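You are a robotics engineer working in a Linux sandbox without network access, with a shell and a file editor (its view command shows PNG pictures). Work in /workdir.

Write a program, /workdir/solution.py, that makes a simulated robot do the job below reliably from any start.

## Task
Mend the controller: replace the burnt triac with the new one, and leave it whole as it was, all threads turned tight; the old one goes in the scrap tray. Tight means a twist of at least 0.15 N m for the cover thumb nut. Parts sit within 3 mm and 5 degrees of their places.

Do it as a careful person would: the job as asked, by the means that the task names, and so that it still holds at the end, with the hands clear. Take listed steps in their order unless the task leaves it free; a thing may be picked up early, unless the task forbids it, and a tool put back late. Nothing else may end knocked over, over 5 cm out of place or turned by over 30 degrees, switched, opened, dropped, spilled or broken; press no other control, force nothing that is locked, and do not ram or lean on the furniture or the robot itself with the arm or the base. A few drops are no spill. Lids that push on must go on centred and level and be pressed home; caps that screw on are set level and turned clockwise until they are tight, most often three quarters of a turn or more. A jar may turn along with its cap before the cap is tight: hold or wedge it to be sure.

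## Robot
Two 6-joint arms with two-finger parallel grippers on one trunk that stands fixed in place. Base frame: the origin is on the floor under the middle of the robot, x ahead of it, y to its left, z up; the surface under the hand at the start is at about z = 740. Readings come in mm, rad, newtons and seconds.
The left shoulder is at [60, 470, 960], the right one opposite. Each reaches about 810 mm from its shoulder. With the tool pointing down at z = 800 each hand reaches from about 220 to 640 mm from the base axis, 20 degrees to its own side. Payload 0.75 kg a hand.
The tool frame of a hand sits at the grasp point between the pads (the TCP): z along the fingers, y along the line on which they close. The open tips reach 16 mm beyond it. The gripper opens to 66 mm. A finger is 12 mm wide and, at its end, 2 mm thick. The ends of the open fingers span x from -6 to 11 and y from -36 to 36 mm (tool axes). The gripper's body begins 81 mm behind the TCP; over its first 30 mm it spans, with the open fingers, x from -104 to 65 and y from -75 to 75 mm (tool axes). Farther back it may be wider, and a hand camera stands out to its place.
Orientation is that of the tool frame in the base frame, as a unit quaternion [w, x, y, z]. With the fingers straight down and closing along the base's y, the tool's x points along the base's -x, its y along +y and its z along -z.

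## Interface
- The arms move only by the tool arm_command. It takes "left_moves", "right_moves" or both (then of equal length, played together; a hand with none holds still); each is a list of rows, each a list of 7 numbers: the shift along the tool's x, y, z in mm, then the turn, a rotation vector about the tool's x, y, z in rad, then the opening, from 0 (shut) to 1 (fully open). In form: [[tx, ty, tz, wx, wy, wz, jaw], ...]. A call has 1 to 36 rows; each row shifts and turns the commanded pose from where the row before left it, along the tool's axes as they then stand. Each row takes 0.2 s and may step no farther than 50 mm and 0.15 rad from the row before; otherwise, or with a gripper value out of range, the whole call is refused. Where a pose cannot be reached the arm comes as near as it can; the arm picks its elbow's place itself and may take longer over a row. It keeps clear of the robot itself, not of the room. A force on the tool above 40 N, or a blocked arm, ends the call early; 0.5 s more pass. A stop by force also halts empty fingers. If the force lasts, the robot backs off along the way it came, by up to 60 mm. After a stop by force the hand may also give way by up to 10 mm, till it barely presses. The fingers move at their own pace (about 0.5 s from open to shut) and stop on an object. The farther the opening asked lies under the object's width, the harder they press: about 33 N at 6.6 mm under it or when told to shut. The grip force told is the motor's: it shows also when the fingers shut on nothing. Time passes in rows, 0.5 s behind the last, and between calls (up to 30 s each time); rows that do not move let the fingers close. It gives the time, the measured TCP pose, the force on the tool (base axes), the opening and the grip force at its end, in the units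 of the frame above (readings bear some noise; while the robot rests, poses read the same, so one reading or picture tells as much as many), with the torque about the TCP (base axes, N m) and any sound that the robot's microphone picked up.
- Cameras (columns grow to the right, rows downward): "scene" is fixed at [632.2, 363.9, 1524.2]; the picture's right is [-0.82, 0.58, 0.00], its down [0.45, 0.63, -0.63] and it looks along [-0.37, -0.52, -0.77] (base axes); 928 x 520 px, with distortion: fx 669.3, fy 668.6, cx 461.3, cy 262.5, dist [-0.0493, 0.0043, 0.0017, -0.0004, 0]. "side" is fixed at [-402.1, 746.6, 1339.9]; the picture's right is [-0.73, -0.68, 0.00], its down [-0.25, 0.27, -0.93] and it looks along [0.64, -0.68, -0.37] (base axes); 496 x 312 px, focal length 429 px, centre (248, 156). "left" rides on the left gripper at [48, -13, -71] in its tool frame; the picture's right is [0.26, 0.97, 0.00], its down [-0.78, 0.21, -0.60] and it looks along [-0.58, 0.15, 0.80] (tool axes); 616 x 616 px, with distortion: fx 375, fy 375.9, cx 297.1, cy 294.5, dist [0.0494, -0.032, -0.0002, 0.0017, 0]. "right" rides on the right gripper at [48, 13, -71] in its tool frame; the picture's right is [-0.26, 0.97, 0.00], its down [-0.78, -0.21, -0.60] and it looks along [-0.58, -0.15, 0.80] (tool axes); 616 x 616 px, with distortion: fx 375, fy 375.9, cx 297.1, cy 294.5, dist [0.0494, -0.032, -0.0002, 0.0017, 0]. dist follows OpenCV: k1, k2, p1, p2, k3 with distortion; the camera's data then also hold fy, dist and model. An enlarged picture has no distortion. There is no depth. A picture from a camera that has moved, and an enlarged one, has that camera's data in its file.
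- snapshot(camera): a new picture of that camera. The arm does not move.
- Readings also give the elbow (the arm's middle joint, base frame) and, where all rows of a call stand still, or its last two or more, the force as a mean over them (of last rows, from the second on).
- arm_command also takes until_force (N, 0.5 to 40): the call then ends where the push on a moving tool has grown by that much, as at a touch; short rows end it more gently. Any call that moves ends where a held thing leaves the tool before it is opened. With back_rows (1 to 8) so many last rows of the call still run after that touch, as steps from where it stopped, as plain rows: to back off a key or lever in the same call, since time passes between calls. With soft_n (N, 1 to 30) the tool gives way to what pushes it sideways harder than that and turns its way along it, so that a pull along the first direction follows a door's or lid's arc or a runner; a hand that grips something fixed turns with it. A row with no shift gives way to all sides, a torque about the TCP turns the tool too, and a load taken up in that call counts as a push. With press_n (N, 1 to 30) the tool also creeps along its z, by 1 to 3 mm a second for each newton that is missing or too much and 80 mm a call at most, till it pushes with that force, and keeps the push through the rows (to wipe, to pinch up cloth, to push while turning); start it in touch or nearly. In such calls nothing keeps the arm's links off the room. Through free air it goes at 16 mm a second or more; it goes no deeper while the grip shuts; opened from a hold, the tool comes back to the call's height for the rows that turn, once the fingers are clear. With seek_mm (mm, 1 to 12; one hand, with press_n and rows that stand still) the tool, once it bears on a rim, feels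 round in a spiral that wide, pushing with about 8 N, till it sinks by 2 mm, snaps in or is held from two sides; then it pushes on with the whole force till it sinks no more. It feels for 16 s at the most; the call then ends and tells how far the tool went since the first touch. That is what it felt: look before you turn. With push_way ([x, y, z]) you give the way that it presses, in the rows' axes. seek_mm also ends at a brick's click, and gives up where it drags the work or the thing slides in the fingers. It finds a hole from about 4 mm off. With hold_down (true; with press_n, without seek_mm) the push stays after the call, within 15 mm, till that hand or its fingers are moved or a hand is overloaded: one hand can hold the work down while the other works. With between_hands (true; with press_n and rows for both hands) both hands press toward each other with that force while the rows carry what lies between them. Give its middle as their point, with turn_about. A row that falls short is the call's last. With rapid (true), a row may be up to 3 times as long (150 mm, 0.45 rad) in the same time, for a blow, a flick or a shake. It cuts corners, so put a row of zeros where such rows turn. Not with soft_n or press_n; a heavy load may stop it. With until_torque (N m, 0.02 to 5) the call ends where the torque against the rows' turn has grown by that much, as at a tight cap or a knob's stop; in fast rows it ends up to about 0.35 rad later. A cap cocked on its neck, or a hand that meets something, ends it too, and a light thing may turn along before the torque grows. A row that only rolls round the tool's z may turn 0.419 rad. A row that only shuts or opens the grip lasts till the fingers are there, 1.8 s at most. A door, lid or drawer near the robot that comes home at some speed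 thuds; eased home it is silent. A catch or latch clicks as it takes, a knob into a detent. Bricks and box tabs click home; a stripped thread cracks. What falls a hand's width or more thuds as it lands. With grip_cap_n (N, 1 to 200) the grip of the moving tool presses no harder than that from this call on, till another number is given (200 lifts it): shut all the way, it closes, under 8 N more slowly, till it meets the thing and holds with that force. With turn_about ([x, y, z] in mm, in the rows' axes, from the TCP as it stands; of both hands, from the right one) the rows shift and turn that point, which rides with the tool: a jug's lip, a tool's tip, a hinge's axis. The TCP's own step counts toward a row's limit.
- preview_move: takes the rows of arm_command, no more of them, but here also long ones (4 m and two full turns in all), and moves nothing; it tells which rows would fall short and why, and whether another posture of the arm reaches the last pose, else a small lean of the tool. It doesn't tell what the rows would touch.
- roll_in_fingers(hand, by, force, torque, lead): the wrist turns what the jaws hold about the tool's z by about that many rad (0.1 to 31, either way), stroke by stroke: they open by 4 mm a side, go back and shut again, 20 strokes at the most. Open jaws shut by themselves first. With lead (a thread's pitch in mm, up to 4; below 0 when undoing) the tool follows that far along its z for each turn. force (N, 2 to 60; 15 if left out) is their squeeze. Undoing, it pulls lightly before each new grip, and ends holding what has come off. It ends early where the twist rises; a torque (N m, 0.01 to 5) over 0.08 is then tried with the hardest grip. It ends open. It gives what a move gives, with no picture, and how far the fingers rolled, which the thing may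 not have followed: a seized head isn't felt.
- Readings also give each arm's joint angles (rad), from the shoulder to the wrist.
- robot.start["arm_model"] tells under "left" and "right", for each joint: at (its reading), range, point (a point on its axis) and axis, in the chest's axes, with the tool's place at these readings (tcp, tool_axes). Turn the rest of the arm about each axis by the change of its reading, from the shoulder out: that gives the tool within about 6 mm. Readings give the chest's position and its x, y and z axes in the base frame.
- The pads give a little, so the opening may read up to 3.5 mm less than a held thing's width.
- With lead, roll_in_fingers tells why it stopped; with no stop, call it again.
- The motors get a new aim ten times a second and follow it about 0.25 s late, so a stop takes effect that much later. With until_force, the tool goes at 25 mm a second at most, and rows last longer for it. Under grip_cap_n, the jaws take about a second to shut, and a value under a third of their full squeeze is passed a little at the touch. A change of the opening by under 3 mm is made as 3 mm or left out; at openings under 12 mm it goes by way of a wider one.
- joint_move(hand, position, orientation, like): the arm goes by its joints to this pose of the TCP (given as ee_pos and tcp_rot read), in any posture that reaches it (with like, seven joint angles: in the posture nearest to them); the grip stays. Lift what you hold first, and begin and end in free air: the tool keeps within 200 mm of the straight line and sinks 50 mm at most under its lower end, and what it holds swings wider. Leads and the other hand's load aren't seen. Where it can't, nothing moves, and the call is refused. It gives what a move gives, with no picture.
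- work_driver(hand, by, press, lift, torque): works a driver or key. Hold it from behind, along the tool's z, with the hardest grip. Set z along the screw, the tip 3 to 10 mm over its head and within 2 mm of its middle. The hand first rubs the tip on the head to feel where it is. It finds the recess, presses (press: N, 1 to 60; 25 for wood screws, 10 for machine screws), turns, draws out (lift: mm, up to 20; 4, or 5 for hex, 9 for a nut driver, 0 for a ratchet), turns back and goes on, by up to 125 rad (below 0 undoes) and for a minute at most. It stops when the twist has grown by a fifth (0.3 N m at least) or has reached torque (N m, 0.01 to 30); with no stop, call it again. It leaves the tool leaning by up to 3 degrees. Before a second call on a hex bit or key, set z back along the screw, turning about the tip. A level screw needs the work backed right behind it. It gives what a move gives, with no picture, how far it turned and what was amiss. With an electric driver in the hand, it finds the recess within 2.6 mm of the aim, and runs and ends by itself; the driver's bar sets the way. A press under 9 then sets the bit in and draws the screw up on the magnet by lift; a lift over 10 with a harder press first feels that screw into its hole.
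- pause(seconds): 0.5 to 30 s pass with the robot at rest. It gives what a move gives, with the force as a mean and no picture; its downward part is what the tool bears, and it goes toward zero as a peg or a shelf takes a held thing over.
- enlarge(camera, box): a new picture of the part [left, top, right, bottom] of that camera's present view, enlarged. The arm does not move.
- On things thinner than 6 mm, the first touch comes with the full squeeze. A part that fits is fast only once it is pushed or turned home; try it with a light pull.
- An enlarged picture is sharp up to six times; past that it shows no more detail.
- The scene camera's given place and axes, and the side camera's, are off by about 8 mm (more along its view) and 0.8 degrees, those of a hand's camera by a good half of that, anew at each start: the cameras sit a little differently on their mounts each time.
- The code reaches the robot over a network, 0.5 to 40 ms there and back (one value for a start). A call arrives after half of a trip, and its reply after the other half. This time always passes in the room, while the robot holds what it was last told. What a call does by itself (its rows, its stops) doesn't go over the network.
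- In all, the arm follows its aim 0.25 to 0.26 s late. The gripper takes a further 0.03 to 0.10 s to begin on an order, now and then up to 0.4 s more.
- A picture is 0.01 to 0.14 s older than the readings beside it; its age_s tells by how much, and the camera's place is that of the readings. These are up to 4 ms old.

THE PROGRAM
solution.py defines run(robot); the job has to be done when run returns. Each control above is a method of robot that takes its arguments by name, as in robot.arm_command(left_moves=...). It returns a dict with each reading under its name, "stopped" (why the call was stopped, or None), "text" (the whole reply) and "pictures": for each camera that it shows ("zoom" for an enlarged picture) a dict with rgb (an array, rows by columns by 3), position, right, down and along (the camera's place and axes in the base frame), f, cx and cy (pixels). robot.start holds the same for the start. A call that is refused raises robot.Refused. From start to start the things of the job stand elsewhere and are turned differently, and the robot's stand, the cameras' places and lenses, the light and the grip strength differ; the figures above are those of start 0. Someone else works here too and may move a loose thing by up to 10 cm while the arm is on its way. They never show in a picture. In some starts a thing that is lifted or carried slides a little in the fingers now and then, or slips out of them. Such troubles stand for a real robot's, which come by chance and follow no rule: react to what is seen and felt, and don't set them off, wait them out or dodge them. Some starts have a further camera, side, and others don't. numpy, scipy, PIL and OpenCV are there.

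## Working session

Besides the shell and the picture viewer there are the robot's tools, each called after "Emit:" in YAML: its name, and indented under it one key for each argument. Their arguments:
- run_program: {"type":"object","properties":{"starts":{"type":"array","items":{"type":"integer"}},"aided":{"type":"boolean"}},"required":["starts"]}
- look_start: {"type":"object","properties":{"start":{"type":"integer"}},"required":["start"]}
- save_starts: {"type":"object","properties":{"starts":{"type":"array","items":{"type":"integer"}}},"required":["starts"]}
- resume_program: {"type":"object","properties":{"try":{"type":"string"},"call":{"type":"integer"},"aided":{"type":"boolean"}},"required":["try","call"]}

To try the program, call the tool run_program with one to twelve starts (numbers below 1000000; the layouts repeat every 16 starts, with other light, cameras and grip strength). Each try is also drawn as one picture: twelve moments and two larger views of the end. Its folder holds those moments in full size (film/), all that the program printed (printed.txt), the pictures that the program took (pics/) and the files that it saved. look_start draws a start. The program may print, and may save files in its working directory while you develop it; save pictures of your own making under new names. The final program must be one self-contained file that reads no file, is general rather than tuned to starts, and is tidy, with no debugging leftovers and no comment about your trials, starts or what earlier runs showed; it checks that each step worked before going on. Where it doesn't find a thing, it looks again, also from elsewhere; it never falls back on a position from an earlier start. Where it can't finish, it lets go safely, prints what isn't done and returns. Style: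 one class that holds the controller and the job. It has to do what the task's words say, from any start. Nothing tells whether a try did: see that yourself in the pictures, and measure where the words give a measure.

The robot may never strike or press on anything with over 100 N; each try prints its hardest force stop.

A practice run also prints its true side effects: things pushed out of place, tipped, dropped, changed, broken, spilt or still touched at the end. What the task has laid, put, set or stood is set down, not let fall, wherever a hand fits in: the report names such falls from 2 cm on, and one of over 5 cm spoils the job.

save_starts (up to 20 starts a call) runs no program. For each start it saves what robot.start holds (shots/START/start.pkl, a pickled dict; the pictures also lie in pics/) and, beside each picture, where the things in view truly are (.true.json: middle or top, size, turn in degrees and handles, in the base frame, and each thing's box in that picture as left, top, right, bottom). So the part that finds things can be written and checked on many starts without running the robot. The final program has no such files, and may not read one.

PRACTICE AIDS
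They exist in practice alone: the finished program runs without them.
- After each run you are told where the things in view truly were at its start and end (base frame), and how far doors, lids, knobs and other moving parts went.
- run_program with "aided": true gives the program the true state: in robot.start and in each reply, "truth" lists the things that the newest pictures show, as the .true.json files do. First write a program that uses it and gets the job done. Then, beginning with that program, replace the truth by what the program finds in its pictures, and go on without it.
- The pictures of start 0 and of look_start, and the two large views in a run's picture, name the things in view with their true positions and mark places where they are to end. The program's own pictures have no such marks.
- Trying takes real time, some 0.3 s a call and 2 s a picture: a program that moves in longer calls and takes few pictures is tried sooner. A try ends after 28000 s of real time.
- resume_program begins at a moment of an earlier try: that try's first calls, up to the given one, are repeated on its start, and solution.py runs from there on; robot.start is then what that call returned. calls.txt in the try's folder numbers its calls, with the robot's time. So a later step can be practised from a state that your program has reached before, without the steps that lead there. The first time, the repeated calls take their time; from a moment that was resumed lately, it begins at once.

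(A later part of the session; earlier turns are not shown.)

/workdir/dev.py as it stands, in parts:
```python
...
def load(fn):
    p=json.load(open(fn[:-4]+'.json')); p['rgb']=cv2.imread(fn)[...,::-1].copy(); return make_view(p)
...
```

```bash
cd /workdir && cat src/job.py src/devtail.py build.py
```

```text
class Trouble(Exception):
    """A step could not be done."""


class Mender:
    """Replaces the controller's triac."""

    def __init__(self, robot):
        self.robot = robot
        self.left, self.right = (make_arm(side, robot.start) for side in ('left', 'right'))
        self.reply = robot.start
        self.level = 751.0          # height of the mat, until it is measured
        self.box = None             # the controller's pose
        self.mat = None

    # ------------------------------------------------------------ moving

    def call(self, name, **arguments):
        reply = getattr(self.robot, name)(**arguments)
        if 'left_ee_pos' in reply:
            self.reply = reply
            take_readings(self.left, reply)
            take_readings(self.right, reply)
        return reply

    def tool(self, arm):
        return corrected(arm, arm.read)

    def play(self, arm, aims, jaws=None, **options):
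        """Send the arm's aim through these poses. Gives why it was stopped, or None."""
        rows, poses = [], []
        last = arm.aim
        for aim, jaw in zip(aims, jaws or [arm.jaw] * len(aims)):
            step = inverse(last) @ aim
            turn = rotvec(step[:3, :3])
            rolling = np.abs(np.r_[step[:3, 3], turn[:2]]).max() < 1e-7
            count = int(max(np.linalg.norm(step[:3, 3]) / 49.5, np.linalg.norm(turn) / (0.41 if rolling else 0.148))) + 1
            for k in range(1, count + 1):
                between = last @ pose(step[:3, 3] * k / count, rot(turn * k / count))
                shift = inverse(poses[-1] if poses else arm.aim) @ between
                rows.append([round(float(v), 6) for v in (*shift[:3, 3], *(turn / count), jaw)])
                poses.append(between)
            last = aim
        for k in range(0, len(rows), 36):
            reply = self.call('arm_command', **{arm.side + '_moves': rows[k:k + 36]}, **options)
            arm.aim, arm.jaw = square_up(poses[k:k + 36][-1]), rows[k:k + 36][-1][6]
            if reply['stopped']:
                self.lose_aim(arm)
                return reply['stopped']
        return None

    def lose_aim(self, arm):
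        """The robot has changed the arm's aim by itself: estimate it from the readings."""
        arm.aim, arm.synced = chain(arm, arm.q - sag(arm, arm.q))[0], False

    def sync(self, arm):
        """Set the arm's aim to a known pose close to where the arm is. Only in free air."""
        if not arm.synced:
            aim = chain(arm, arm.q - sag(arm, arm.q))[0]
            x, y, z, w = Rotation.from_matrix(aim[:3, :3]).as_quat()
            self.call('joint_move', hand=arm.side, position=[float(v) for v in aim[:3, 3]],
                      orientation=[float(v) for v in (w, x, y, z)])
            arm.aim, arm.synced = aim, True

    def aim_for(self, arm, q, ways, push=None):
        """The aim that holds the joints at q, moving these ways against friction and pushing with a force (N)."""
        q_aim = q - sag(arm, q) + arm.servo[:, 1] * ways
        if push is not None:
            q_aim = q_aim + jacobian(arm, q)[:3].T @ push / 1000 / SERVO_STIFFNESS
        return chain(arm, q_aim)[0]

    def move(self, arm, *goals, step=35.0, turn=0.125, opening=None, free=True, **options):
        """Take the tool along straight lines through true poses, with sag and friction allowed for."""
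        if opening is not None:
            arm.jaw = float(np.clip(opening / FULL_OPENING, 0, 1))
        q, last, ways, aims = arm.q, self.tool(arm), np.zeros(6), []
        for goal in goals:
            roll = arm.spin * (posture(arm, goal)[5] - q[5])
            gap = pose_gap(last, goal @ flat(0 * UP, -roll))
            whole_turn = np.linalg.norm(gap[3:] + roll * last[:3, 2])
            count = int(max(np.linalg.norm(gap[:3]) / step, whole_turn / turn)) + 1
            for share in np.arange(1, count + 1) / count:
                T = pose(last[:3, 3] + gap[:3] * share, rot(gap[3:] * share) @ last[:3, :3] @ rot(UP * roll * share))
                before, q = q, solve(arm, within_reach(arm, T, spare=-2), q)
                ways = np.clip(ways + (q - before) / 0.002, -1, 1)
                aims.append(self.aim_for(arm, q, ways))
            last = goal
        stopped = self.play(arm, aims, **options)
        if free and not stopped:
            learn_servo(arm, arm.q - q, ways)
        return stopped

    def settle(self, arm, goal, point=(0, 0, 0), within=0.5, tries=5, height=0.6):
        """Bring a point of the tool precisely to where it is at the goal, by the joints that do it best."""
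        goal = within_reach(arm, goal, apply(goal, point), -3)
        weight = np.array([1, 1, height, 45, 45, 45])
        if np.linalg.norm(pose_gap(self.tool(arm), goal) * weight) > 5:
            self.move(arm, goal, step=12)
        for attempt in range(tries + 1):
            gap = pose_gap(self.tool(arm) @ pose(point), goal @ pose(point)) * weight
            if np.linalg.norm(gap) > 15:
                raise Trouble('the %s hand does not get to where it is sent' % arm.side)
            if attempt == tries or (np.hypot(*gap[:2]) < within and np.linalg.norm(gap[2:]) < 2.5 * within):
                break
            change = best_change(arm, gap, weight * [2, 2, 1, 1, 1, 1], weight, point)
            if not change.any():
                break
            q, ways = arm.q + change, np.sign(change)
            self.play(arm, [self.aim_for(arm, (arm.q + q) / 2, ways), self.aim_for(arm, q, ways)])
            learn_servo(arm, arm.q - q, ways)
        log('settled', attempt, gap / weight * [1, 1, 1, 1000, 1000, 1000])
        return np.hypot(*gap[:2])

    def bear(self, arm, goal, push=(0, 0, 0), rows=3, **options):
        """Aim at a true pose close by, with a force (N, base axes) on top of what it takes to get there."""
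        q = solve(arm, goal, arm.q)
        ways = np.clip((q - arm.q) / 0.001, -1, 1)
        return self.play(arm, [self.aim_for(arm, arm.q + (q - arm.q) * min(1, k / max(rows - 1, 1)), ways,
                                            np.array(push) * min(1, k / max(rows - 1, 1)))
                               for k in range(1, rows + 1)], **options)

    def relax(self, arm):
        """Aim at where the arm is, so that it presses on nothing."""
        self.play(arm, [self.aim_for(arm, arm.q, np.zeros(6))] * 2)

    def roll(self, arm, by, step=0.4, **options):
        """Turn the wrist alone, about the tool's z."""
        count = int(abs(by) / step) + 1
        return self.play(arm, [arm.aim @ flat(0 * UP, by * k / count) for k in range(1, count + 1)], **options)

    def grip(self, arm, opening, **options):
        arm.jaw = float(np.clip(opening / FULL_OPENING, 0, 1))
        self.play(arm, [arm.aim], **options)

    # ------------------------------------------------------------ looking

    def look(self, arm, around=None, width=None):
        """A picture from the hand, enlarged about a point of the base frame if one is given."""
        if around is None:
            view = arm.lens = make_view(self.call('snapshot', camera=arm.side)['pictures'][arm.side])
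        else:
            point = apply(inverse(self.tool(arm) @ arm.mount), around)
            half = np.clip(0.5 * width / point[2] * arm.lens.f[0], 55, arm.lens.size.min() / 2)
            middle = np.clip(project(arm.lens, point), half, arm.lens.size - half)
            box = [int(v) for v in (*(middle - half), *(middle + half))]
            view = make_view(self.call('enlarge', camera=arm.side, box=box)['pictures']['zoom'])
        view.tool = corrected(arm, view.told @ inverse(arm.told_mount))
        view.pose = view.tool @ arm.mount
        view.opening = arm.opening
        self.hide_fingers(arm, view)
        return view

    def hide_fingers(self, arm, view):
        view.hidden = sum(hull_mask(view, apply(inverse(arm.mount), finger_hull(side, view.opening)), 5)
                          for side in (-1, 1))

    def calibrate_camera(self, arm):
        """Find how the camera sits on the hand, from the fingertips at two openings."""
        views = []
        for opening in (40, FULL_OPENING):
            self.grip(arm, opening)
            views.append(self.look(arm, apply(self.tool(arm), [4, 0, TIP]), 105))
            views[-1].hidden = 0 * views[-1].hidden
        fingers = [(view, finger_outline(side, view.opening)) for view in views for side in (-1, 1)]
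        mount = arm.told_mount
        for reach in (90, 30):
            tips = [(view, rows[8, :3], project(view, apply(inverse(mount), rows[8, :3]))
                     + best_shifts(view, rows, inverse(mount), reach)[0][1]) for view, rows in fingers]
            shift = least_squares(lambda x: np.concatenate([
                project(view, apply(inverse(pose(x) @ mount), tip)) - uv for view, tip, uv in tips]),
                np.zeros(3), loss='soft_l1', f_scale=3).x
            mount = pose(shift) @ mount

        def seat(x):
            return pose(arm.told_mount[:3, 3] + x[:3], rot(x[3:]) @ arm.told_mount[:3, :3])

        parts = [(view, lambda eye, rows=rows: rows, lambda x: inverse(seat(x))) for view, rows in fingers]
        x, seen = fit_outlines(parts, np.r_[mount[:3, 3] - arm.told_mount[:3, 3], 0, 0, 0],
                               lambda x: x / [2, 2, 2, 0.003, 0.003, 0.003], (12, 8, 5, 3, 2, 2))
        log('camera', arm.side, x[:3], x[3:] * 1000, np.array(seen)[:, 0])
        if min(fit for fit, _ in seen) < 0.5:
            return False
        arm.mount = seat(x)
        return True

    def spot_controller(self, view):
        """Poses of the closed controller and of the mat in a wide view, or None."""
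        a, b, light, green = colours(view)
        patches = blobs(green & (view.hidden == 0), 400)
        if not patches:
            return None
        hull = np.zeros_like(view.hidden)
        cv2.fillConvexPoly(hull, cv2.convexHull(np.vstack(patches[:3]).astype(np.int32)), 1)
        hull = cv2.dilate(hull, np.ones((25, 25)))
        best = None
        for patch in blobs((hull > 0) & (a > -0.16) & (a < 0.1) & (b < 0.36) & (light > 0.2), 200)[:4]:
            middle, short, long, yaw = footprint(on_level(view, patch, self.level + COVER_TOP))
            if not (35 < short < 110 and 100 < long < 210):
                continue
            for heading in (yaw, yaw + np.pi):
                found = locate(view, closed_outline, flat([*middle, self.level], heading), [30, 30, 30, .04, .04, .1],
                               24, (-0.06, 0, 0.06), (0.94, 1, 1.06), COVER_TOP * UP)
                log('cover', found.fit, found.seen, found.pose[:3, 3], yaw_of(found.pose))
                if found.seen > 0.7 and found.fit > 0.5 and (best is None or found.fit > best.fit):
                    best = found
        return best and best.pose

    def see_workplace(self, view, rough):
        """Fit the closed controller and the mat together. Gives the controller's pose as this view has it."""
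        found = locate(view, closed_outline, self.box, [12, 12, 12, .03, .03, .05], 50 if rough else 24,
                       (-0.05, 0, 0.05) if rough else (0,), (0.95, 1, 1.05) if rough else (1,), COVER_TOP * UP)
        if found.fit < 0.5 or found.seen < 0.5:
            return None
        T = inverse(view.pose) @ found.pose
        mat = inverse(self.box) @ self.mat
        parts = [(view, closed_outline, lambda x: T @ twist(x)),
                 (view, mat_outline, lambda x: T @ twist(x) @ mat @ flat([x[6], x[7], 0], x[8]))]
        x, seen = fit_outlines(parts, np.zeros(9), lambda x: x / [9, 9, 9, .05, .05, .05, .3, .3, .002],
                               (10, 6, 4, 3, 2, 2))
        log('workplace', np.ravel(seen), x[6:])
        return found.pose @ twist(x) if seen[0][0] > 0.5 else None

    def calibrate_arm(self, arm, stations, fix_box):
        """Look at the controller from several poses, and fit the arm's reading errors to what is seen."""
        sightings = []
        for k, (offset, distance, yaw, lean) in enumerate(stations):
            T = tool_at(apply(self.box, np.add(offset, COVER_TOP * UP)), yaw + yaw_of(self.box), lean)
            self.move(arm, within_reach(arm, T @ pose(-distance * UP), spare=15))
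            view = self.look(arm)
            box = self.see_workplace(view, len(sightings) < 2)
            if box is None:
                continue
            read = view.told @ inverse(arm.told_mount)
            sightings.append((arm.q, inverse(chain(arm, arm.q)[0]) @ read, inverse(box) @ view.tool))
            start = self.box

            def box_at(x):
                return start if fix_box else flat(start[:3, 3] + x[12:15], yaw_of(start) + x[15])

            def residuals(x):
                gaps = [pose_gap(true_pose(arm, q, x[:12]) @ rest, box_at(x) @ tool) for q, rest, tool in sightings]
                spread = np.r_[.012, .015, .015, .035, .025, .025, 6, 6, 6, .008, .008, .004, 50, 50, 30, .1]
                return np.r_[(np.array(gaps) / [.7, .7, .7, .005, .005, .006]).ravel(), x / spread]

            x, left = minimise(residuals, np.r_[arm.errors, np.zeros(4)], 3)
            arm.errors, box = x[:12], box_at(x)
            self.mat, self.box, self.level = box @ inverse(self.box) @ self.mat, box, box[2, 3]
        log('arm', arm.side, len(sightings), arm.errors * [*[1000] * 6, 1, 1, 1, 1000, 1000, 1000],
            'rms', left[:-16].reshape(-1, 6).std(0), 'box', self.box[:3, 3], yaw_of(self.box))
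        if len(sightings) < 4:
            raise Trouble('the %s camera does not find the controller' % arm.side)

    def survey(self):
        right, left = self.right, self.left
        for arm, sign in ((left, 1), (right, -1)):
            self.sync(arm)
            self.move(arm, tool_at([330, 200 if sign > 0 else -90, 1000]))
            if not self.calibrate_camera(arm):
                raise Trouble('camera')
        view = self.look(right)
        self.box = self.spot_controller(view)
        self.box = flat([*self.box[:2, 3], self.level], yaw_of(self.box))
        self.mat = self.box @ pose([-44.8, 0, 0])
        self.calibrate_arm(right, [((-20, -10, 0), 190, 0, (0, 0, 0)), ((-30, -60, 0), 130, -0.9, (0, 0, 0)),
                                   ((-10, 20, 0), 90, 0, (0.1, -0.1, 0)), ((-70, -40, 0), 120, 0.2, (0, -0.4, 0)),
                                   ((-40, 0, 0), 120, 1.2, (0.35, 0, 0)), ((0, -30, 0), 90, 1.5, (0, 0, 0)),
                                   ((-40, -70, 0), 130, 0.5, (-0.15, 0.1, 0))], False)
        self.move(right, tool_at([330, -260, 1000]))
        self.calibrate_arm(left, [((-30, 30, 0), 190, 0, (-0.2, -0.1, 0)), ((-70, 60, 0), 130, -0.6, (0, 0, 0)),
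                                  ((-10, 40, 0), 110, 0.2, (-0.6, 0, 0)), ((-30, 30, 0), 110, -1.3, (-0.5, -0.2, 0)),
                                  ((-60, 30, 0), 120, -0.2, (-0.1, -0.4, 0))], True)
        self.move(left, tool_at([330, 230, 1000]))


import pickle, base64, traceback, copy, time as _time
np.set_printoptions(precision=2, suppress=True, linewidth=200)
NCALL = [0]
def log(*a):
    print('[%d]' % NCALL[0], *[('%.3f' % x if isinstance(x, float) else x) for x in a], flush=True)
_call = Mender.call
def _counted(self, name, **kw):
    NCALL[0] += 1
    try:
        r = _call(self, name, **kw)
    except self.robot.Refused:
        NCALL[0] -= 1; raise
    for t in r.get('truth') or []:
        TRUTH.setdefault(t['name'], []).append(t)
    return r
TRUTH = {}
Mender.call = _counted
_look = Mender.look
def _logged_look(self, arm, *a, **k):
    v = _look(self, arm, *a, **k)
    NV[0] += 1
    pickle.dump(dict(n=NCALL[0], side=arm.side, pose=v.pose, tool=v.tool, told=v.told, mount=arm.mount, opening=v.opening, box=self.box, mat=self.mat, level=self.level), open('views.pkl', 'ab'))
    return v
NV = [0]
Mender.look = _logged_look
def checkpoint(m, name):
    d = {k: v for k, v in m.__dict__.items() if k not in ('robot', 'reply')}
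    for s in ('left', 'right'):
        d[s] = copy.copy(d[s]); L = d[s].lens; d[s].lens = SimpleNamespace(f=L.f, c=L.c, dist=L.dist, size=L.size)
    pickle.dump((NCALL[0], d), open('ck_%s.pkl' % name, 'wb')); log('CHECKPOINT', name, 't', m.reply['time_s'])
def restore(robot, blob):
    m = Mender.__new__(Mender); NCALL[0], d = pickle.loads(base64.b64decode(blob)); m.__dict__.update(d); m.robot = robot; m.reply = robot.start
    for a in (m.left, m.right): a.spin = np.sign(a.axes[5] @ a.tool[:3, 2])
    return m
def show(m, arm, tag=''):
    T = m.tool(arm)
    log(tag, arm.side[0], 'p', T[:3, 3], 'rot', np.degrees(rotvec(T[:3, :3] @ DOWN)), 'F', arm.force, 'M', arm.moment, 'w', arm.opening, m.reply.get(arm.side + '_grip_force'), m.reply['stopped'] or '', m.reply.get('sound', ''))
def torques(m, arm, tag=''):
    qa = arm.q.copy()
    for _ in range(8):
        qa = qa + np.linalg.solve(jacobian(arm, qa), pose_gap(chain(arm, qa)[0], arm.aim))
    F = np.array(m.reply.get(arm.side + '_mean force', arm.force))
    tau = jacobian(arm, arm.q).T @ np.r_[F / 1000, arm.moment]
    log(tag, 'lag', (arm.q - qa - sag(arm, arm.q)) * 1000, 'tau', tau, 'F', F)
def truth(m, *names):
    for t in m.reply.get('truth') or []:
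        if any(n in t['name'] for n in names): log('   T', t['name'], t.get('centre'), t.get('yaw'), t.get('tilt'))
import sys,base64,pickle
# build.py script.py [checkpoint.pkl]
s=''.join(open(f'src/{f}.py').read() for f in('head','geo','view','shapes','arm','job','devtail'))
if len(sys.argv)>2:
    b=open(sys.argv[2],'rb').read();s+='BLOB = %r\n'%base64.b64encode(b);print('resume at call',pickle.loads(b)[0])
open('solution.py','w').write(s+open(sys.argv[1]).read())
```

```bash
cd /workdir && for f in e8 e10 e11 e12 e13; do echo "#### $f"; cat $f.py; done
```

```text
#### e8
def run(robot):
    m = restore(robot, BLOB)
    a, b = m.right, m.left
    def at(p, yaw, lean): return m.box @ tool_at(p, yaw, lean)
    def left_at(z): return at([0, 12, z], np.pi/2, (-0.78, 0, 0)) @ pose([-8, 0, -TIP])
    def right_at(z): return at([0, SHAFT, z], -np.pi/2, (0.4, 0, 0)) @ pose([-3, 0, -TIP])
    m.move(b, left_at(130), opening=0); m.move(b, left_at(70))
    v = m.look(b)
    f = locate(v, closed_outline, m.box, [3,3,3,.01,.01,.02]); log('box', f.fit, f.seen, pose_gap(m.box, f.pose))
    m.move(b, left_at(52)); m.settle(b, left_at(52)); show(m, b, 'hover')
    q = solve(b, left_at(44), b.q); ways = np.sign(q - b.q)
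    for F in (0, 4, 8, 14, 20, 26):
        m.play(b, [m.aim_for(b, q, ways, np.array([0, 0, -F]))] * 3); show(m, b, 'press %d' % F); torques(m, b)
    m.look(b)
    m.move(a, right_at(130), opening=48); log(m.reply['text'][-300:]); m.move(a, right_at(80))
    v = m.look(a)
    f = locate(v, closed_outline, m.box, [3,3,3,.01,.01,.02]); log('box', f.fit, f.seen, pose_gap(m.box, f.pose))
    m.box = flat(apply(f.pose,[0,SHAFT,50]), yaw_of(f.pose)) @ pose([0,-SHAFT,-50])
    m.move(a, right_at(52), step=10); m.settle(a, right_at(52)); log(m.reply['text'][-300:])
    m.look(a); m.call('snapshot', camera='scene'); m.call('snapshot', camera='side')
    m.grip(a, 0); show(m,a,'gripped')
    checkpoint(m, 'knob')
    q = solve(a, pose([0,0,1]) @ m.tool(a), a.q); ways = np.sign(q - a.q)
    for F in (0, 3, 6, 9, 12, 15, 18, 22):
        m.play(a, [m.aim_for(a, q, ways, np.array([0, 0, F]))] * 3); show(m, a, 'pull %d' % F); torques(m, a)
        if m.tool(a)[2,3] > right_at(60)[2,3]: break
    show(m, b)
    m.look(a); m.call('snapshot', camera='scene')
#### e10
def run(robot):
    m = restore(robot, BLOB)
    a, b = m.right, m.left
    y = -66
    p = apply(m.box, [0, y, COVER_TOP + 3.5 + TIP])
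    for k in range(13):
        m.roll(a, 2.75 - a.q[5])
        T = m.tool(a); yaw = yaw_of(T[:3,:3] @ DOWN)
        m.settle(a, tool_at(p + [0,0,0.875*k], yaw), within=0.8, tries=2)
        m.relax(a)
        m.grip(a, 0)
        m.roll(a, -5.5); show(m, a, 'rolled')
        T = m.tool(a)
        if k >= 6:
            m.bear(a, pose([0,0,4]) @ T); show(m, a, 'up')
            m.look(a); truth(m, 'nut', 'housing')
            t = [t for t in m.reply.get('truth') or []]
            m.bear(a, T); show(m, a, 'down')
        checkpoint(m, 'n%d' % k)
        m.grip(a, 38)
#### e11
def run(robot):
    m = restore(robot, BLOB)
    a, b = m.right, m.left
    def at(p, yaw, lean=(0,0,0)): return m.box @ tool_at(p, yaw, lean)
    def put(p, yaw):
        m.move(a, pose([0,0,35]) @ m.tool(a), step=10)
        m.roll(a, 0.5 - a.q[5])
        T = at(p, yaw)
        m.move(a, pose([0,0,80]) @ T, pose([0,0,8]) @ T); m.settle(a, pose([0,0,8]) @ T, within=1)
        m.bear(a, pose([0,0,-1]) @ T, (0,0,-2)); show(m, a, 'set'); m.relax(a)
        m.grip(a, 38); m.move(a, pose([0,0,90]) @ T)
    put([-95, -80, 3.5 + TIP], 0)
    y = 66
    m.move(a, at([0,y,110], 0))
    v = m.look(a)
    def shape(eye): return np.vstack([cover_outline(eye), moved(nut_outline, pose([0, 66, COVER_TOP]))(eye)])
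    f = locate(v, shape, m.box, [3,3,3,.01,.01,.02]); log('box', f.fit, f.seen, pose_gap(m.box, f.pose))
    p = apply(f.pose, [0, y, COVER_TOP + 3.5 + TIP])
    m.move(a, tool_at(p), step=10)
    for k in range(7):
        m.roll(a, 2.85 - a.q[5])
        T = m.tool(a); yaw = yaw_of(T[:3,:3] @ DOWN)
        m.settle(a, tool_at(p + [0,0,0.875*k], yaw), within=0.8, tries=2)
        m.relax(a)
        m.grip(a, 0)
        m.roll(a, -5.7); show(m, a, 'rolled')
        if k < 6: m.grip(a, 38)
    put([-95, -30, 3.5 + TIP], 0)
    m.move(a, at([0,20,130], np.pi/2), opening=66)
    m.move(a, at([0,0,100], np.pi/2))
    v = m.look(a)
    f = locate(v, cover_outline, m.box, [3,3,3,.01,.01,.02]); log('box', f.fit, f.seen, pose_gap(m.box, f.pose))
    m.box = flat(apply(f.pose,[0,0,44]), yaw_of(f.pose)) @ pose([0,0,-44])
    checkpoint(m, 'cover')
    T = at([0,0,37+TIP], np.pi/2) @ pose([-3.6,0,0])
    m.settle(a, pose([0,0,15]) @ T); m.move(a, T, step=5); m.settle(a, T); m.relax(a); m.look(a)
    m.grip(a, 0); show(m, a, 'gripped')
    for z in (4, 8, 14, 20):
        m.bear(a, pose([0,0,z]) @ T); show(m, a, 'up')
    m.look(a)
    m.move(a, pose([0,0,50]) @ T)
    m.move(a, pose([15,-172,50]) @ T, pose([15,-172,-15]) @ T); m.look(a)
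    for z in (-20, -24):
        m.bear(a, pose([15,-172,z]) @ T, (0,0,-2)); show(m, a, 'set')
    m.relax(a); m.grip(a, 66); m.move(a, pose([15,-172,60]) @ T); m.look(a)
    checkpoint(m, 'open')
    for p, yaw, lean in (([0,0,130],0,(0,0,0)), ([0,20,90],0,(0,0,0)), ([-20,20,70],0,(0,-.3,0)), ([0,10,100],np.pi/2,(0,0,0)), ([0,10,80],-np.pi/2,(0,0,0)), ([20,10,110],0,(0,.3,0))):
        m.move(a, at(p, yaw, lean)); m.look(a); truth(m, 'triac'); m.look(a, apply(m.box, [0,22,25]), 70)
#### e12
def run(robot):
    m = restore(robot, BLOB)
    a, b = m.right, m.left
    def at(p, yaw, lean=(0,0,0)): return m.box @ tool_at(p, yaw, lean) @ pose([-3.6, 0, -TIP])
    def see(arm):
        f = locate(m.look(arm), housing_outline, m.box, [3,3,3,.01,.01,.02]); log('box', f.fit, f.seen, pose_gap(m.box, f.pose))
        m.box = flat(apply(f.pose,[0,15,30]), yaw_of(f.pose)) @ pose([0,-15,-30])
    def right_at(z): return at([0,-10,z], -np.pi/2, (0.56,0,0))
    def left_at(z): return at([0,SOCKET,z], np.pi/2, (-0.6,0,0))
    m.move(a, right_at(110), opening=66); m.move(a, right_at(70)); see(a)
    m.settle(a, right_at(45)); m.move(a, right_at(22), step=8); m.settle(a, right_at(22)); m.relax(a)
    m.grip(a, 0); show(m, a, 'hold'); m.bear(a, pose([0,0,-1]) @ m.tool(a), (0,0,-20), 5); show(m, a, 'hold')
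    m.move(b, left_at(130), opening=28); m.move(b, left_at(60)); log(m.reply['stopped'], m.reply['text'][:100]); see(b)
    m.move(b, left_at(40)); m.settle(b, left_at(40)); m.move(b, left_at(23), step=6); m.settle(b, left_at(23)); m.relax(b); m.look(b)
    m.call('snapshot', camera='scene'); m.call('snapshot', camera='side')
    m.grip(b, 0); show(m, b, 'grip')
    checkpoint(m, 'pull')
    T = m.tool(b)
    for F in (0, 3, 6, 9, 12, 15, 18, 22):
        m.bear(b, pose([0,0,1]) @ T, (0,0,F)); show(m, b, 'pull %d' % F)
        if m.tool(b)[2,3] > T[2,3] + 4: break
    show(m, a); m.look(b); truth(m, 'burnt', 'hous')
    m.move(b, pose([0,0,50]) @ T, step=8); m.look(b); m.look(a); m.look(a, (m.tool(b) @ pose([0,0,TIP]))[:3,3], 60)
    m.move(b, pose([0,80,70]) @ T)
    m.relax(a); m.grip(a, 66); m.move(a, right_at(80))
    checkpoint(m, 'out')
    for p, yaw, lean in (([0,20,70],-np.pi/2,(0.5,0,0)), ([0,0,60],-np.pi/2,(0.1,0,0)), ([20,20,70],0,(0,0,0))):
        m.move(a, at(p, yaw, lean)); m.look(a); m.look(a, apply(m.box, [0,30,12]), 60)
#### e13
def run(robot):
    m = restore(robot, BLOB)
    a, b = m.right, m.left
    m.move(a, tool_at([400,-260,920]))
    def at(p, yaw, lean=(0,0,0)): return tool_at(p, yaw, lean) @ pose([-3.6, 0, -TIP])
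    z = m.level
    R = m.tool(b)[:3,:3]
    def tip(p): return pose(p, R) @ pose([-3.6, 0, -TIP])
    m.move(b, tip([417,105,z+80])); m.look(b)
    m.move(b, tip([417,105,z+28]), step=15); m.settle(b, tip([417,105,z+26]), within=1.5)
    m.bear(b, tip([417,105,z+18]), (0,0,-2)); show(m, b, 'set'); m.relax(b); m.grip(b, 35)
    m.move(b, tip([417,105,z+110])); m.look(b)
    checkpoint(m, 'scrapped')
    c = np.array([317, 56, z + 8])
    for h, yaw, lean in ((120, 0, 0), (50, 0.87, 0), (40, 0.87+np.pi/2, 0), (40, 0.87-np.pi/2, 0), (40, 0.87-np.pi, 0), (40, 0.87, -0.4), (40, 0.87-np.pi, -0.4), (40, 0.87, 0.6)):
        T = tool_at(c, yaw) @ twist([0,0,0,0,lean,0]) @ pose([0,0,-h])
        m.move(b, T, opening=66); m.look(b); m.look(b, c, 60)
```

```bash
cd /workdir && cat dev.py a13.py a14.py mont.py; ls runs; cat shots/0/pics/*scene*.true.json | head -c 3000
```

```text
import os
os.environ.setdefault('OMP_NUM_THREADS','1');os.environ.setdefault('OPENBLAS_NUM_THREADS','1')
from types import SimpleNamespace
import numpy as np, cv2, json, glob, pickle, sys, time, itertools
from scipy.spatial.transform import Rotation
from scipy.optimize import least_squares
np.set_printoptions(precision=2,suppress=True,linewidth=190)
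for _f in ['geo','view','shapes','arm','job']:
    if os.path.exists(f'/workdir/src/{_f}.py'): exec(compile(open(f'/workdir/src/{_f}.py').read(),f'/workdir/src/{_f}.py','exec'))
def load(fn):
    p=json.load(open(fn[:-4]+'.json')); p['rgb']=cv2.imread(fn)[...,::-1].copy(); return make_view(p)
def overlay(v,items,sc=1,crop=None):
    im=cv2.resize(v.rgb[...,::-1],None,fx=sc,fy=sc,interpolation=cv2.INTER_CUBIC)
    for uv,col in items:
        for p in uv:
            if abs(p).max()<5000: cv2.circle(im,tuple(np.round(((p+.5)*sc-.5)*16).astype(int).tolist()),14,col,-1,cv2.LINE_AA,4)
    if crop is not None: im=im[int(crop[1]*sc):int(crop[3]*sc),int(crop[0]*sc):int(crop[2]*sc)]
    return im
def grid(ims,cols,fn='view/a.png'):
    h=max(i.shape[0] for i in ims);w=max(i.shape[1] for i in ims)
    ims=[np.pad(i,((0,h-i.shape[0]),(0,w-i.shape[1]),(0,0))) for i in ims]
    while len(ims)%cols: ims.append(ims[0]*0)
    cv2.imwrite(fn,np.vstack([np.hstack(ims[k:k+cols]) for k in range(0,len(ims),cols)]))
def log(*a): print(*[('%.3f' % x if isinstance(x, float) else x) for x in a])
def views(run):
    """pictures of a dev run with the poses that the program gave them: {call: view}"""
    meta=[];f=open(run+'/views.pkl','rb')
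    while True:
        try: meta.append(pickle.load(f))
        except EOFError: break
    fs=[x for x in sorted(glob.glob(run+'/pics/*.json'),key=lambda x:int(x.split('/')[-1].split('_')[0])) if 'true' not in x and '/000_' not in x]
    js=[(x,np.array(json.load(open(x))['position']),json.load(open(x))['f']) for x in fs];out={};k=0
    for m in meta:
        while k<len(js) and abs(js[k][1]-m['told'][:3,3]).max()>0.01:k+=1
        if k==len(js):break
        m['file']=js[k][0][:-5]+'.png';k+=1;out[m['n']]=m
    return out
def getview(m):
    v=load(m['file']);v.pose=m['pose'];v.tool=m['tool'];v.opening=m['opening'];v.meta=m
    Mender.hide_fingers(None,SimpleNamespace(mount=m['mount']),v);return v
from ba import *
M=views('runs/020_start0');ks=[k for k in M if k>278 and 'zoom' in M[k]['file']];vs=[getview(M[k]) for k in ks]
lev=M[ks[0]]['level']
def block(eye,half,rr,tone):
    P=[];half=np.array(half)
    for k in range(3):
        i,j=(k+1)%3,(k+2)%3
        for si in(-1,1):
            for sj in(-1,1):
                if (eye[i]*si>[8,15,11.5][i])!=(eye[j]*sj>[8,15,11.5][j]):
                    c=np.zeros(3);c[i]=si*(half[i]-rr);c[j]=sj*(half[j]-rr);al=np.eye(3)[k]
                    n=unit(np.cross(al,eye-c));n*=np.sign(n@c)
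                    P.append(nl(c+rr*n-al*(half[k]-1),c+rr*n+al*(half[k]-1),0*c,tone,16))
    return np.vstack(P)
def model(g,eye):
    hx,hy,hz,rr,px,py,p0,p1=g
    return np.vstack([block(eye,(hx,hy,hz),rr,BLUE),npoly([[px,-py,p0],[px,py,p0],[px,py,p1],[px,-py,p1]],YELLOW,12)])
names='hx hy hz rr px py p0 p1'.split();g=[7.8,15,11.5,.8,8.1,10,-3,9.5]
u=rot(UP*np.radians(50))@[1,0,0];T0=pose([317,56,lev+8],np.c_[UP,np.cross(u,UP),u])
for v in vs:
    f=locate(v,lambda e:model(g,e),T0,[5,5,5,.05,.05,.05],90,middle=(0,0,0));print(f.fit,f.pose[:3,3]);v.pose=inverse(f.pose)@v.pose;v.old=f.pose@v.pose
g=bundle(vs,model,g,names,(8,5,4,3,2,2),fix=('hy',))
for v in vs: print((v.old@inverse(v.pose))[:3,3])
grid([overlay(v,[(pixels(v,model(g,v.pose[:3,3])[:,:3]),(0,0,255))],.7) for v in vs],4)
v=load('start0/pics/000_scene.png');print(on_level(v,[[362,45],[928,460],[640,265]],881))
from ba import *
v=load('start0/pics/000_scene.png')
for z in(700,740,780,820,860,880):print(z,on_level(v,[[362,45],[640,262],[928,490]],z)[:,:2].ravel())
M=views('runs/014_start0');ks=[k for k in M if 'zoom' in M[k]['file']];vs=[getview(M[k]) for k in ks]
def arc(z,r,a0,a1,tone,n):
    a=np.linspace(a0,a1,n);o=np.c_[np.cos(a),np.sin(a),0*a];return edge_rows(z*UP+r*o,np.cross(UP,o),-o,tone)
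def model(g,eye):
    rt,rs,zs,rf,zf,rh,zh,rc=g;t=np.arctan2(eye[1],eye[0])
    return np.vstack([arc(13,rt,t+1.9,t+2*np.pi-1.9,YELLOW,50),arc(13,rs,t-1.2,t+1.2,ANY,40),arc(zf,rf,t-1.1,t+1.1,YELLOW,72),arc(zh,rh,t-1.3,t+1.3,ANY,20),arc(13,rc,t+2,t+4.3,ANY,20),arc(zs,rh,t+2,t+4.3,ANY,20)])
names='rt rs zs rf zf rh zh rc'.split();g=[11.5,11.4,12.3,11.7,0,3.3,12.5,4]
for i,v in enumerate(vs):
    f=locate(v,lambda e:model(g,e),v.meta['box']@pose([0,-66,COVER_TOP+.9*i]),[5,5,5,.002,.002,.001],90,middle=(0,0,10));print(f.fit,f.pose[:3,3]);v.pose=inverse(f.pose)@v.pose
grid([overlay(v,[(pixels(v,model(g,v.pose[:3,3])[:,:3]),(0,0,255))],1.4,(130,120,490,490)) for v in vs],3)
import sys,cv2,numpy as np
# usage: mont.py out cols height files...
out,cols,h=sys.argv[1],int(sys.argv[2]),int(sys.argv[3])
ims=[cv2.imread(f) for f in sys.argv[4:]]
ims=[cv2.resize(i,(int(i.shape[1]*h/i.shape[0]),h),interpolation=cv2.INTER_AREA) for i in ims]
w=max(i.shape[1] for i in ims)
o=[]
for i,f in zip(ims,sys.argv[4:]):
    i=np.ascontiguousarray(np.pad(i,((0,0),(0,w-i.shape[1]),(0,0))))
    cv2.putText(i,f.split('/')[-1][:-4],(3,12),0,0.42,(0,255,255),1); o.append(i)
while len(o)%cols: o.append(o[0]*0)
cv2.imwrite(out,np.vstack([np.hstack(o[k:k+cols]) for k in range(0,len(o),cols)]))
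002_start1
003_start0
004_start0
005_start0
005_start1
005_start14
005_start6
006_start0
006_start6
007_start0
008_start0
009_start0
010_start0
011_start0
012_start0
013_start0
014_start0
015_start0
016_start0
017_start0
018_start0
019_start0
020_start0
{"time_s": 0.0, "things": [{"name": "cream cover", "centre": [444.0, -97.0, 790.0], "size": [156.0, 58.0, 10.0], "yaw": -90.0, "tilt": 0, "foot_top_z": [785.0, 795.0], "box": [329, 271, 430, 379]}, {"name": "triac", "centre": [312.0, 59.0, 759.0], "size": [30.0, 16.0, 23.0], "yaw": 140.0, "tilt": 90, "foot_top_z": [751.0, 767.0], "box": [520, 356, 545, 379]}, {"name": "cover thumb nut", "centre": [444.0, -31.0, 801.0], "size": [24.0, 24.0, 13.0], "yaw": -90.0, "tilt": 0, "foot_top_z": [795.0, 808.0], "box": [395, 342, 415, 363]}, {"name": "cover thumb nut", "centre": [444.0, -163.0, 801.0], "size": [24.0, 24.0, 13.0], "yaw": -90.0, "tilt": 0, "foot_top_z": [795.0, 808.0], "box": [342, 273, 361, 292]}, {"name": "black controller knob", "centre": [444.0, -123.0, 807.0], "size": [34.0, 34.0, 19.0], "yaw": -90.0, "tilt": 0, "foot_top_z": [797.0, 816.0], "box": [353, 287, 381, 315]}, {"name": "scrap tray", "top": [412.0, 108.0, 755.0], "size": [94.0, 74.0], "yaw": -8.0}, {"name": "scrap tray", "centre": [412.0, 108.0, 760.0], "size": [100.0, 80.0, 18.0], "yaw": -8.0, "tilt": 0, "foot_top_z": [751.0, 769.0], "box": [442, 394, 544, 487]}, {"name": "controller housing", "centre": [444.0, -97.0, 781.0], "size": [170.0, 58.0, 60.0], "yaw": -90.0, "tilt": 0, "foot_top_z": [751.0, 811.0], "box": [332, 282, 430, 389]}, {"name": "green project board", "centre": [399.0, -97.0, 751.0], "size": [560.0, 220.0, 23.0], "yaw": -90.0, "tilt": 0, "foot_top_z": [740.0, 763.0], "box": [252, 175, 611, 533]}, {"name": "controller leaflet", "centre":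 [648.0, -118.0, 873.0], "size": [420.0, 193.0, 265.0], "yaw": -90.0, "tilt": 0, "foot_top_z": [740.0, 1005.0], "box": [49, 183, 386, 533]}]}
```

View /workdir/start0/pics/000_scene.png

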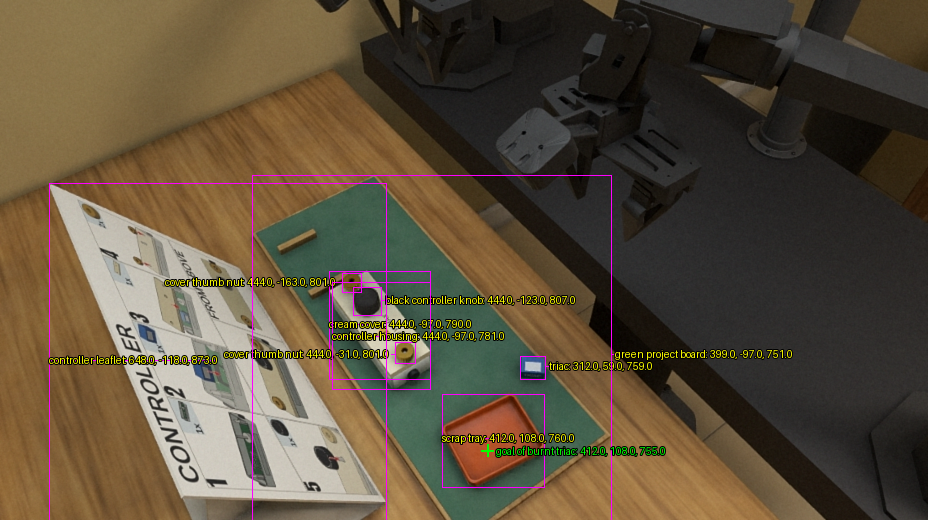

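```bash
cd /workdir && cat ba.py; ls runs/016_start0/pics | grep png | tr '\n' ' '; echo; ls runs/019_start0/pics | grep png | tr '\n' ' '; echo; ls runs/020_start0/pics | grep png | tr '\n' ' '; echo;  ls runs/014_start0/pics | grep png | tr '\n' ' '; echo; ls runs/012_start0/pics | grep png | tr '\n' ' '
python3 - <<'E'
import json
for s in range(16):
    t=json.load(open(f'shots/{s}/pics/000_scene.true.json'))['things']
    g=lambda n:[x for x in t if x['name']==n and 'centre' in x][0]
    h=g('controller housing')['centre'];a=g('triac');b=g('scrap tray')
    print(s,h[:2],'triac',a['centre'][0]-h[0],a['centre'][1]-h[1],a['yaw'],'tray',b['centre'][0]-h[0],b['centre'][1]-h[1],b['yaw'])
E
```

```text
from dev import *
def bundle(views,model,g,names,reaches=(5,3,2,2),fix=()):
    """views: list of View with .pose in model frame; model(g,eye)->rows (constant count for given eye)"""
    g=np.array(g,float)
    for reach in reaches:
        H=np.eye(len(g))*1e-3;b=np.zeros(len(g));keep=[];al=[]
        for v in views:
            eye=v.pose[:3,3];T=inverse(v.pose);rows=model(g,eye);uv,n=image_edges(v,rows,T);o,f=nearest_edges(v,uv,n,rows[:,9:],reach);f&=in_sight(v,uv);tg=uv+o[:,None]*n
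            F=lambda P,T:((project(v,apply(T,P))-tg)*n).sum(1)
            r=F(rows[:,:3],T);Jc=np.array([(F(rows[:,:3],T@twist(e*1e-5))-r)/1e-5 for e in np.eye(6)]).T
            Jg=np.array([(F(model(g+e*1e-4,eye)[:,:3],T)-r)/1e-4 for e in np.eye(len(g))]).T
            w=f/(1+(r/(reach*.4))**2)**2;A=np.linalg.inv(Jc.T@(Jc*w[:,None])+1e-3*np.eye(6));B=Jc.T@(Jg*w[:,None]);c=Jc.T@(w*r)
            H+=Jg.T@(Jg*w[:,None])-B.T@A@B;b+=Jg.T@(w*r)-B.T@A@c;keep.append((A,B,c));al.append(abs(r[f]))
        for k in fix:H[names.index(k),names.index(k)]+=1e9
        dg=-np.linalg.solve(H,b);g+=dg
        for v,(A,B,c) in zip(views,keep):v.pose=inverse(inverse(v.pose)@twist(-A@(c+B@dg)))
    print('median',np.median(np.concatenate(al)));print(', '.join('%s %.2f'%x for x in zip(names,g)));return g
def nl(a,b,inner,tone,n):
    L=np.linalg.norm(np.array(a,float)-b);return line(a,b,inner,tone,L/(n+.5),L*.04)
def npoly(c,tone,n):
    c=np.array(c,float);return np.vstack([nl(a,b,c.mean(0),tone,k) for a,b,k in zip(c,np.roll(c,-1,0),np.broadcast_to(n,len(c)))])
175_right.png 238_right.png 247_right.png 254_right.png 257_right.png 263_right.png 265_right.png 266_zoom.png 268_right.png 269_zoom.png 271_right.png 272_zoom.png 275_right.png 276_zoom.png 278_right.png 279_zoom.png 281_right.png 282_zoom.png 
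266_right.png 269_right.png 286_left.png 299_left.png 300_scene.png 301_side.png 306_left.png 308_left.png 309_right.png 310_zoom.png 316_right.png 317_zoom.png 319_right.png 320_zoom.png 322_right.png 323_zoom.png 
319_left.png 326_left.png 328_left.png 329_zoom.png 331_left.png 332_zoom.png 336_left.png 337_zoom.png 339_left.png 340_zoom.png 342_left.png 343_zoom.png 345_left.png 346_zoom.png 349_left.png 350_zoom.png 352_left.png 353_zoom.png 
110_right.png 112_right.png 113_zoom.png 123_right.png 128_right.png 129_zoom.png 141_right.png 146_right.png 147_zoom.png 159_right.png 163_right.png 164_zoom.png 177_right.png 181_right.png 182_zoom.png 195_right.png 199_right.png 200_zoom.png 208_right.png 
091_right.png 099_right.png 107_right.png 110_right.png 113_right.png 116_right.png 119_right.png 0 [444.0, -97.0] triac -132.0 156.0 140.0 tray -32.0 205.0 -8.0
1 [494.0, -97.0] triac -122.0 152.0 121.0 tray -40.0 212.0 86.0
2 [444.0, -47.0] triac -152.0 134.0 -49.0 tray 5.0 205.0 -90.0
3 [444.0, -97.0] triac -141.0 162.0 28.0 tray 5.0 205.0 -90.0
4 [444.0, -97.0] triac -111.0 161.0 139.0 tray 49.0 148.0 -171.0
5 [444.0, -47.0] triac -108.0 147.0 -79.0 tray -17.0 174.0 -170.0
6 [394.0, -47.0] triac -87.0 208.0 17.0 tray 13.0 157.0 165.0
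7 [444.0, -47.0] triac -152.0 168.0 -110.0 tray 34.0 164.0 125.0
8 [444.0, -97.0] triac -143.0 191.0 -178.0 tray -37.0 198.0 23.0
9 [444.0, -97.0] triac -135.0 135.0 -66.0 tray -50.0 172.0 -13.0
10 [444.0, -97.0] triac -90.0 178.0 124.0 tray 5.0 205.0 -90.0
11 [444.0, -47.0] triac -137.0 157.0 -100.0 tray 5.0 205.0 -90.0
12 [444.0, -47.0] triac -140.0 118.0 -17.0 tray -15.0 186.0 -85.0
13 [444.0, -97.0] triac -145.0 144.0 54.0 tray -9.0 184.0 -4.0
14 [444.0, -97.0] triac -143.0 147.0 62.0 tray -40.0 217.0 -109.0
15 [444.0, -97.0] triac -76.0 212.0 -41.0 tray 5.0 205.0 -90.0
```

```bash
cd /workdir && python3 mont.py view/a.png 4 400 runs/016_start0/pics/{175_right,263_right,266_zoom,272_zoom}.png runs/019_start0/pics/{299_left,308_left,310_zoom,320_zoom}.png runs/020_start0/pics/{326_left,331_left,332_zoom}.png runs/014_start0/pics/113_zoom.png
```

```text
(no output)
```

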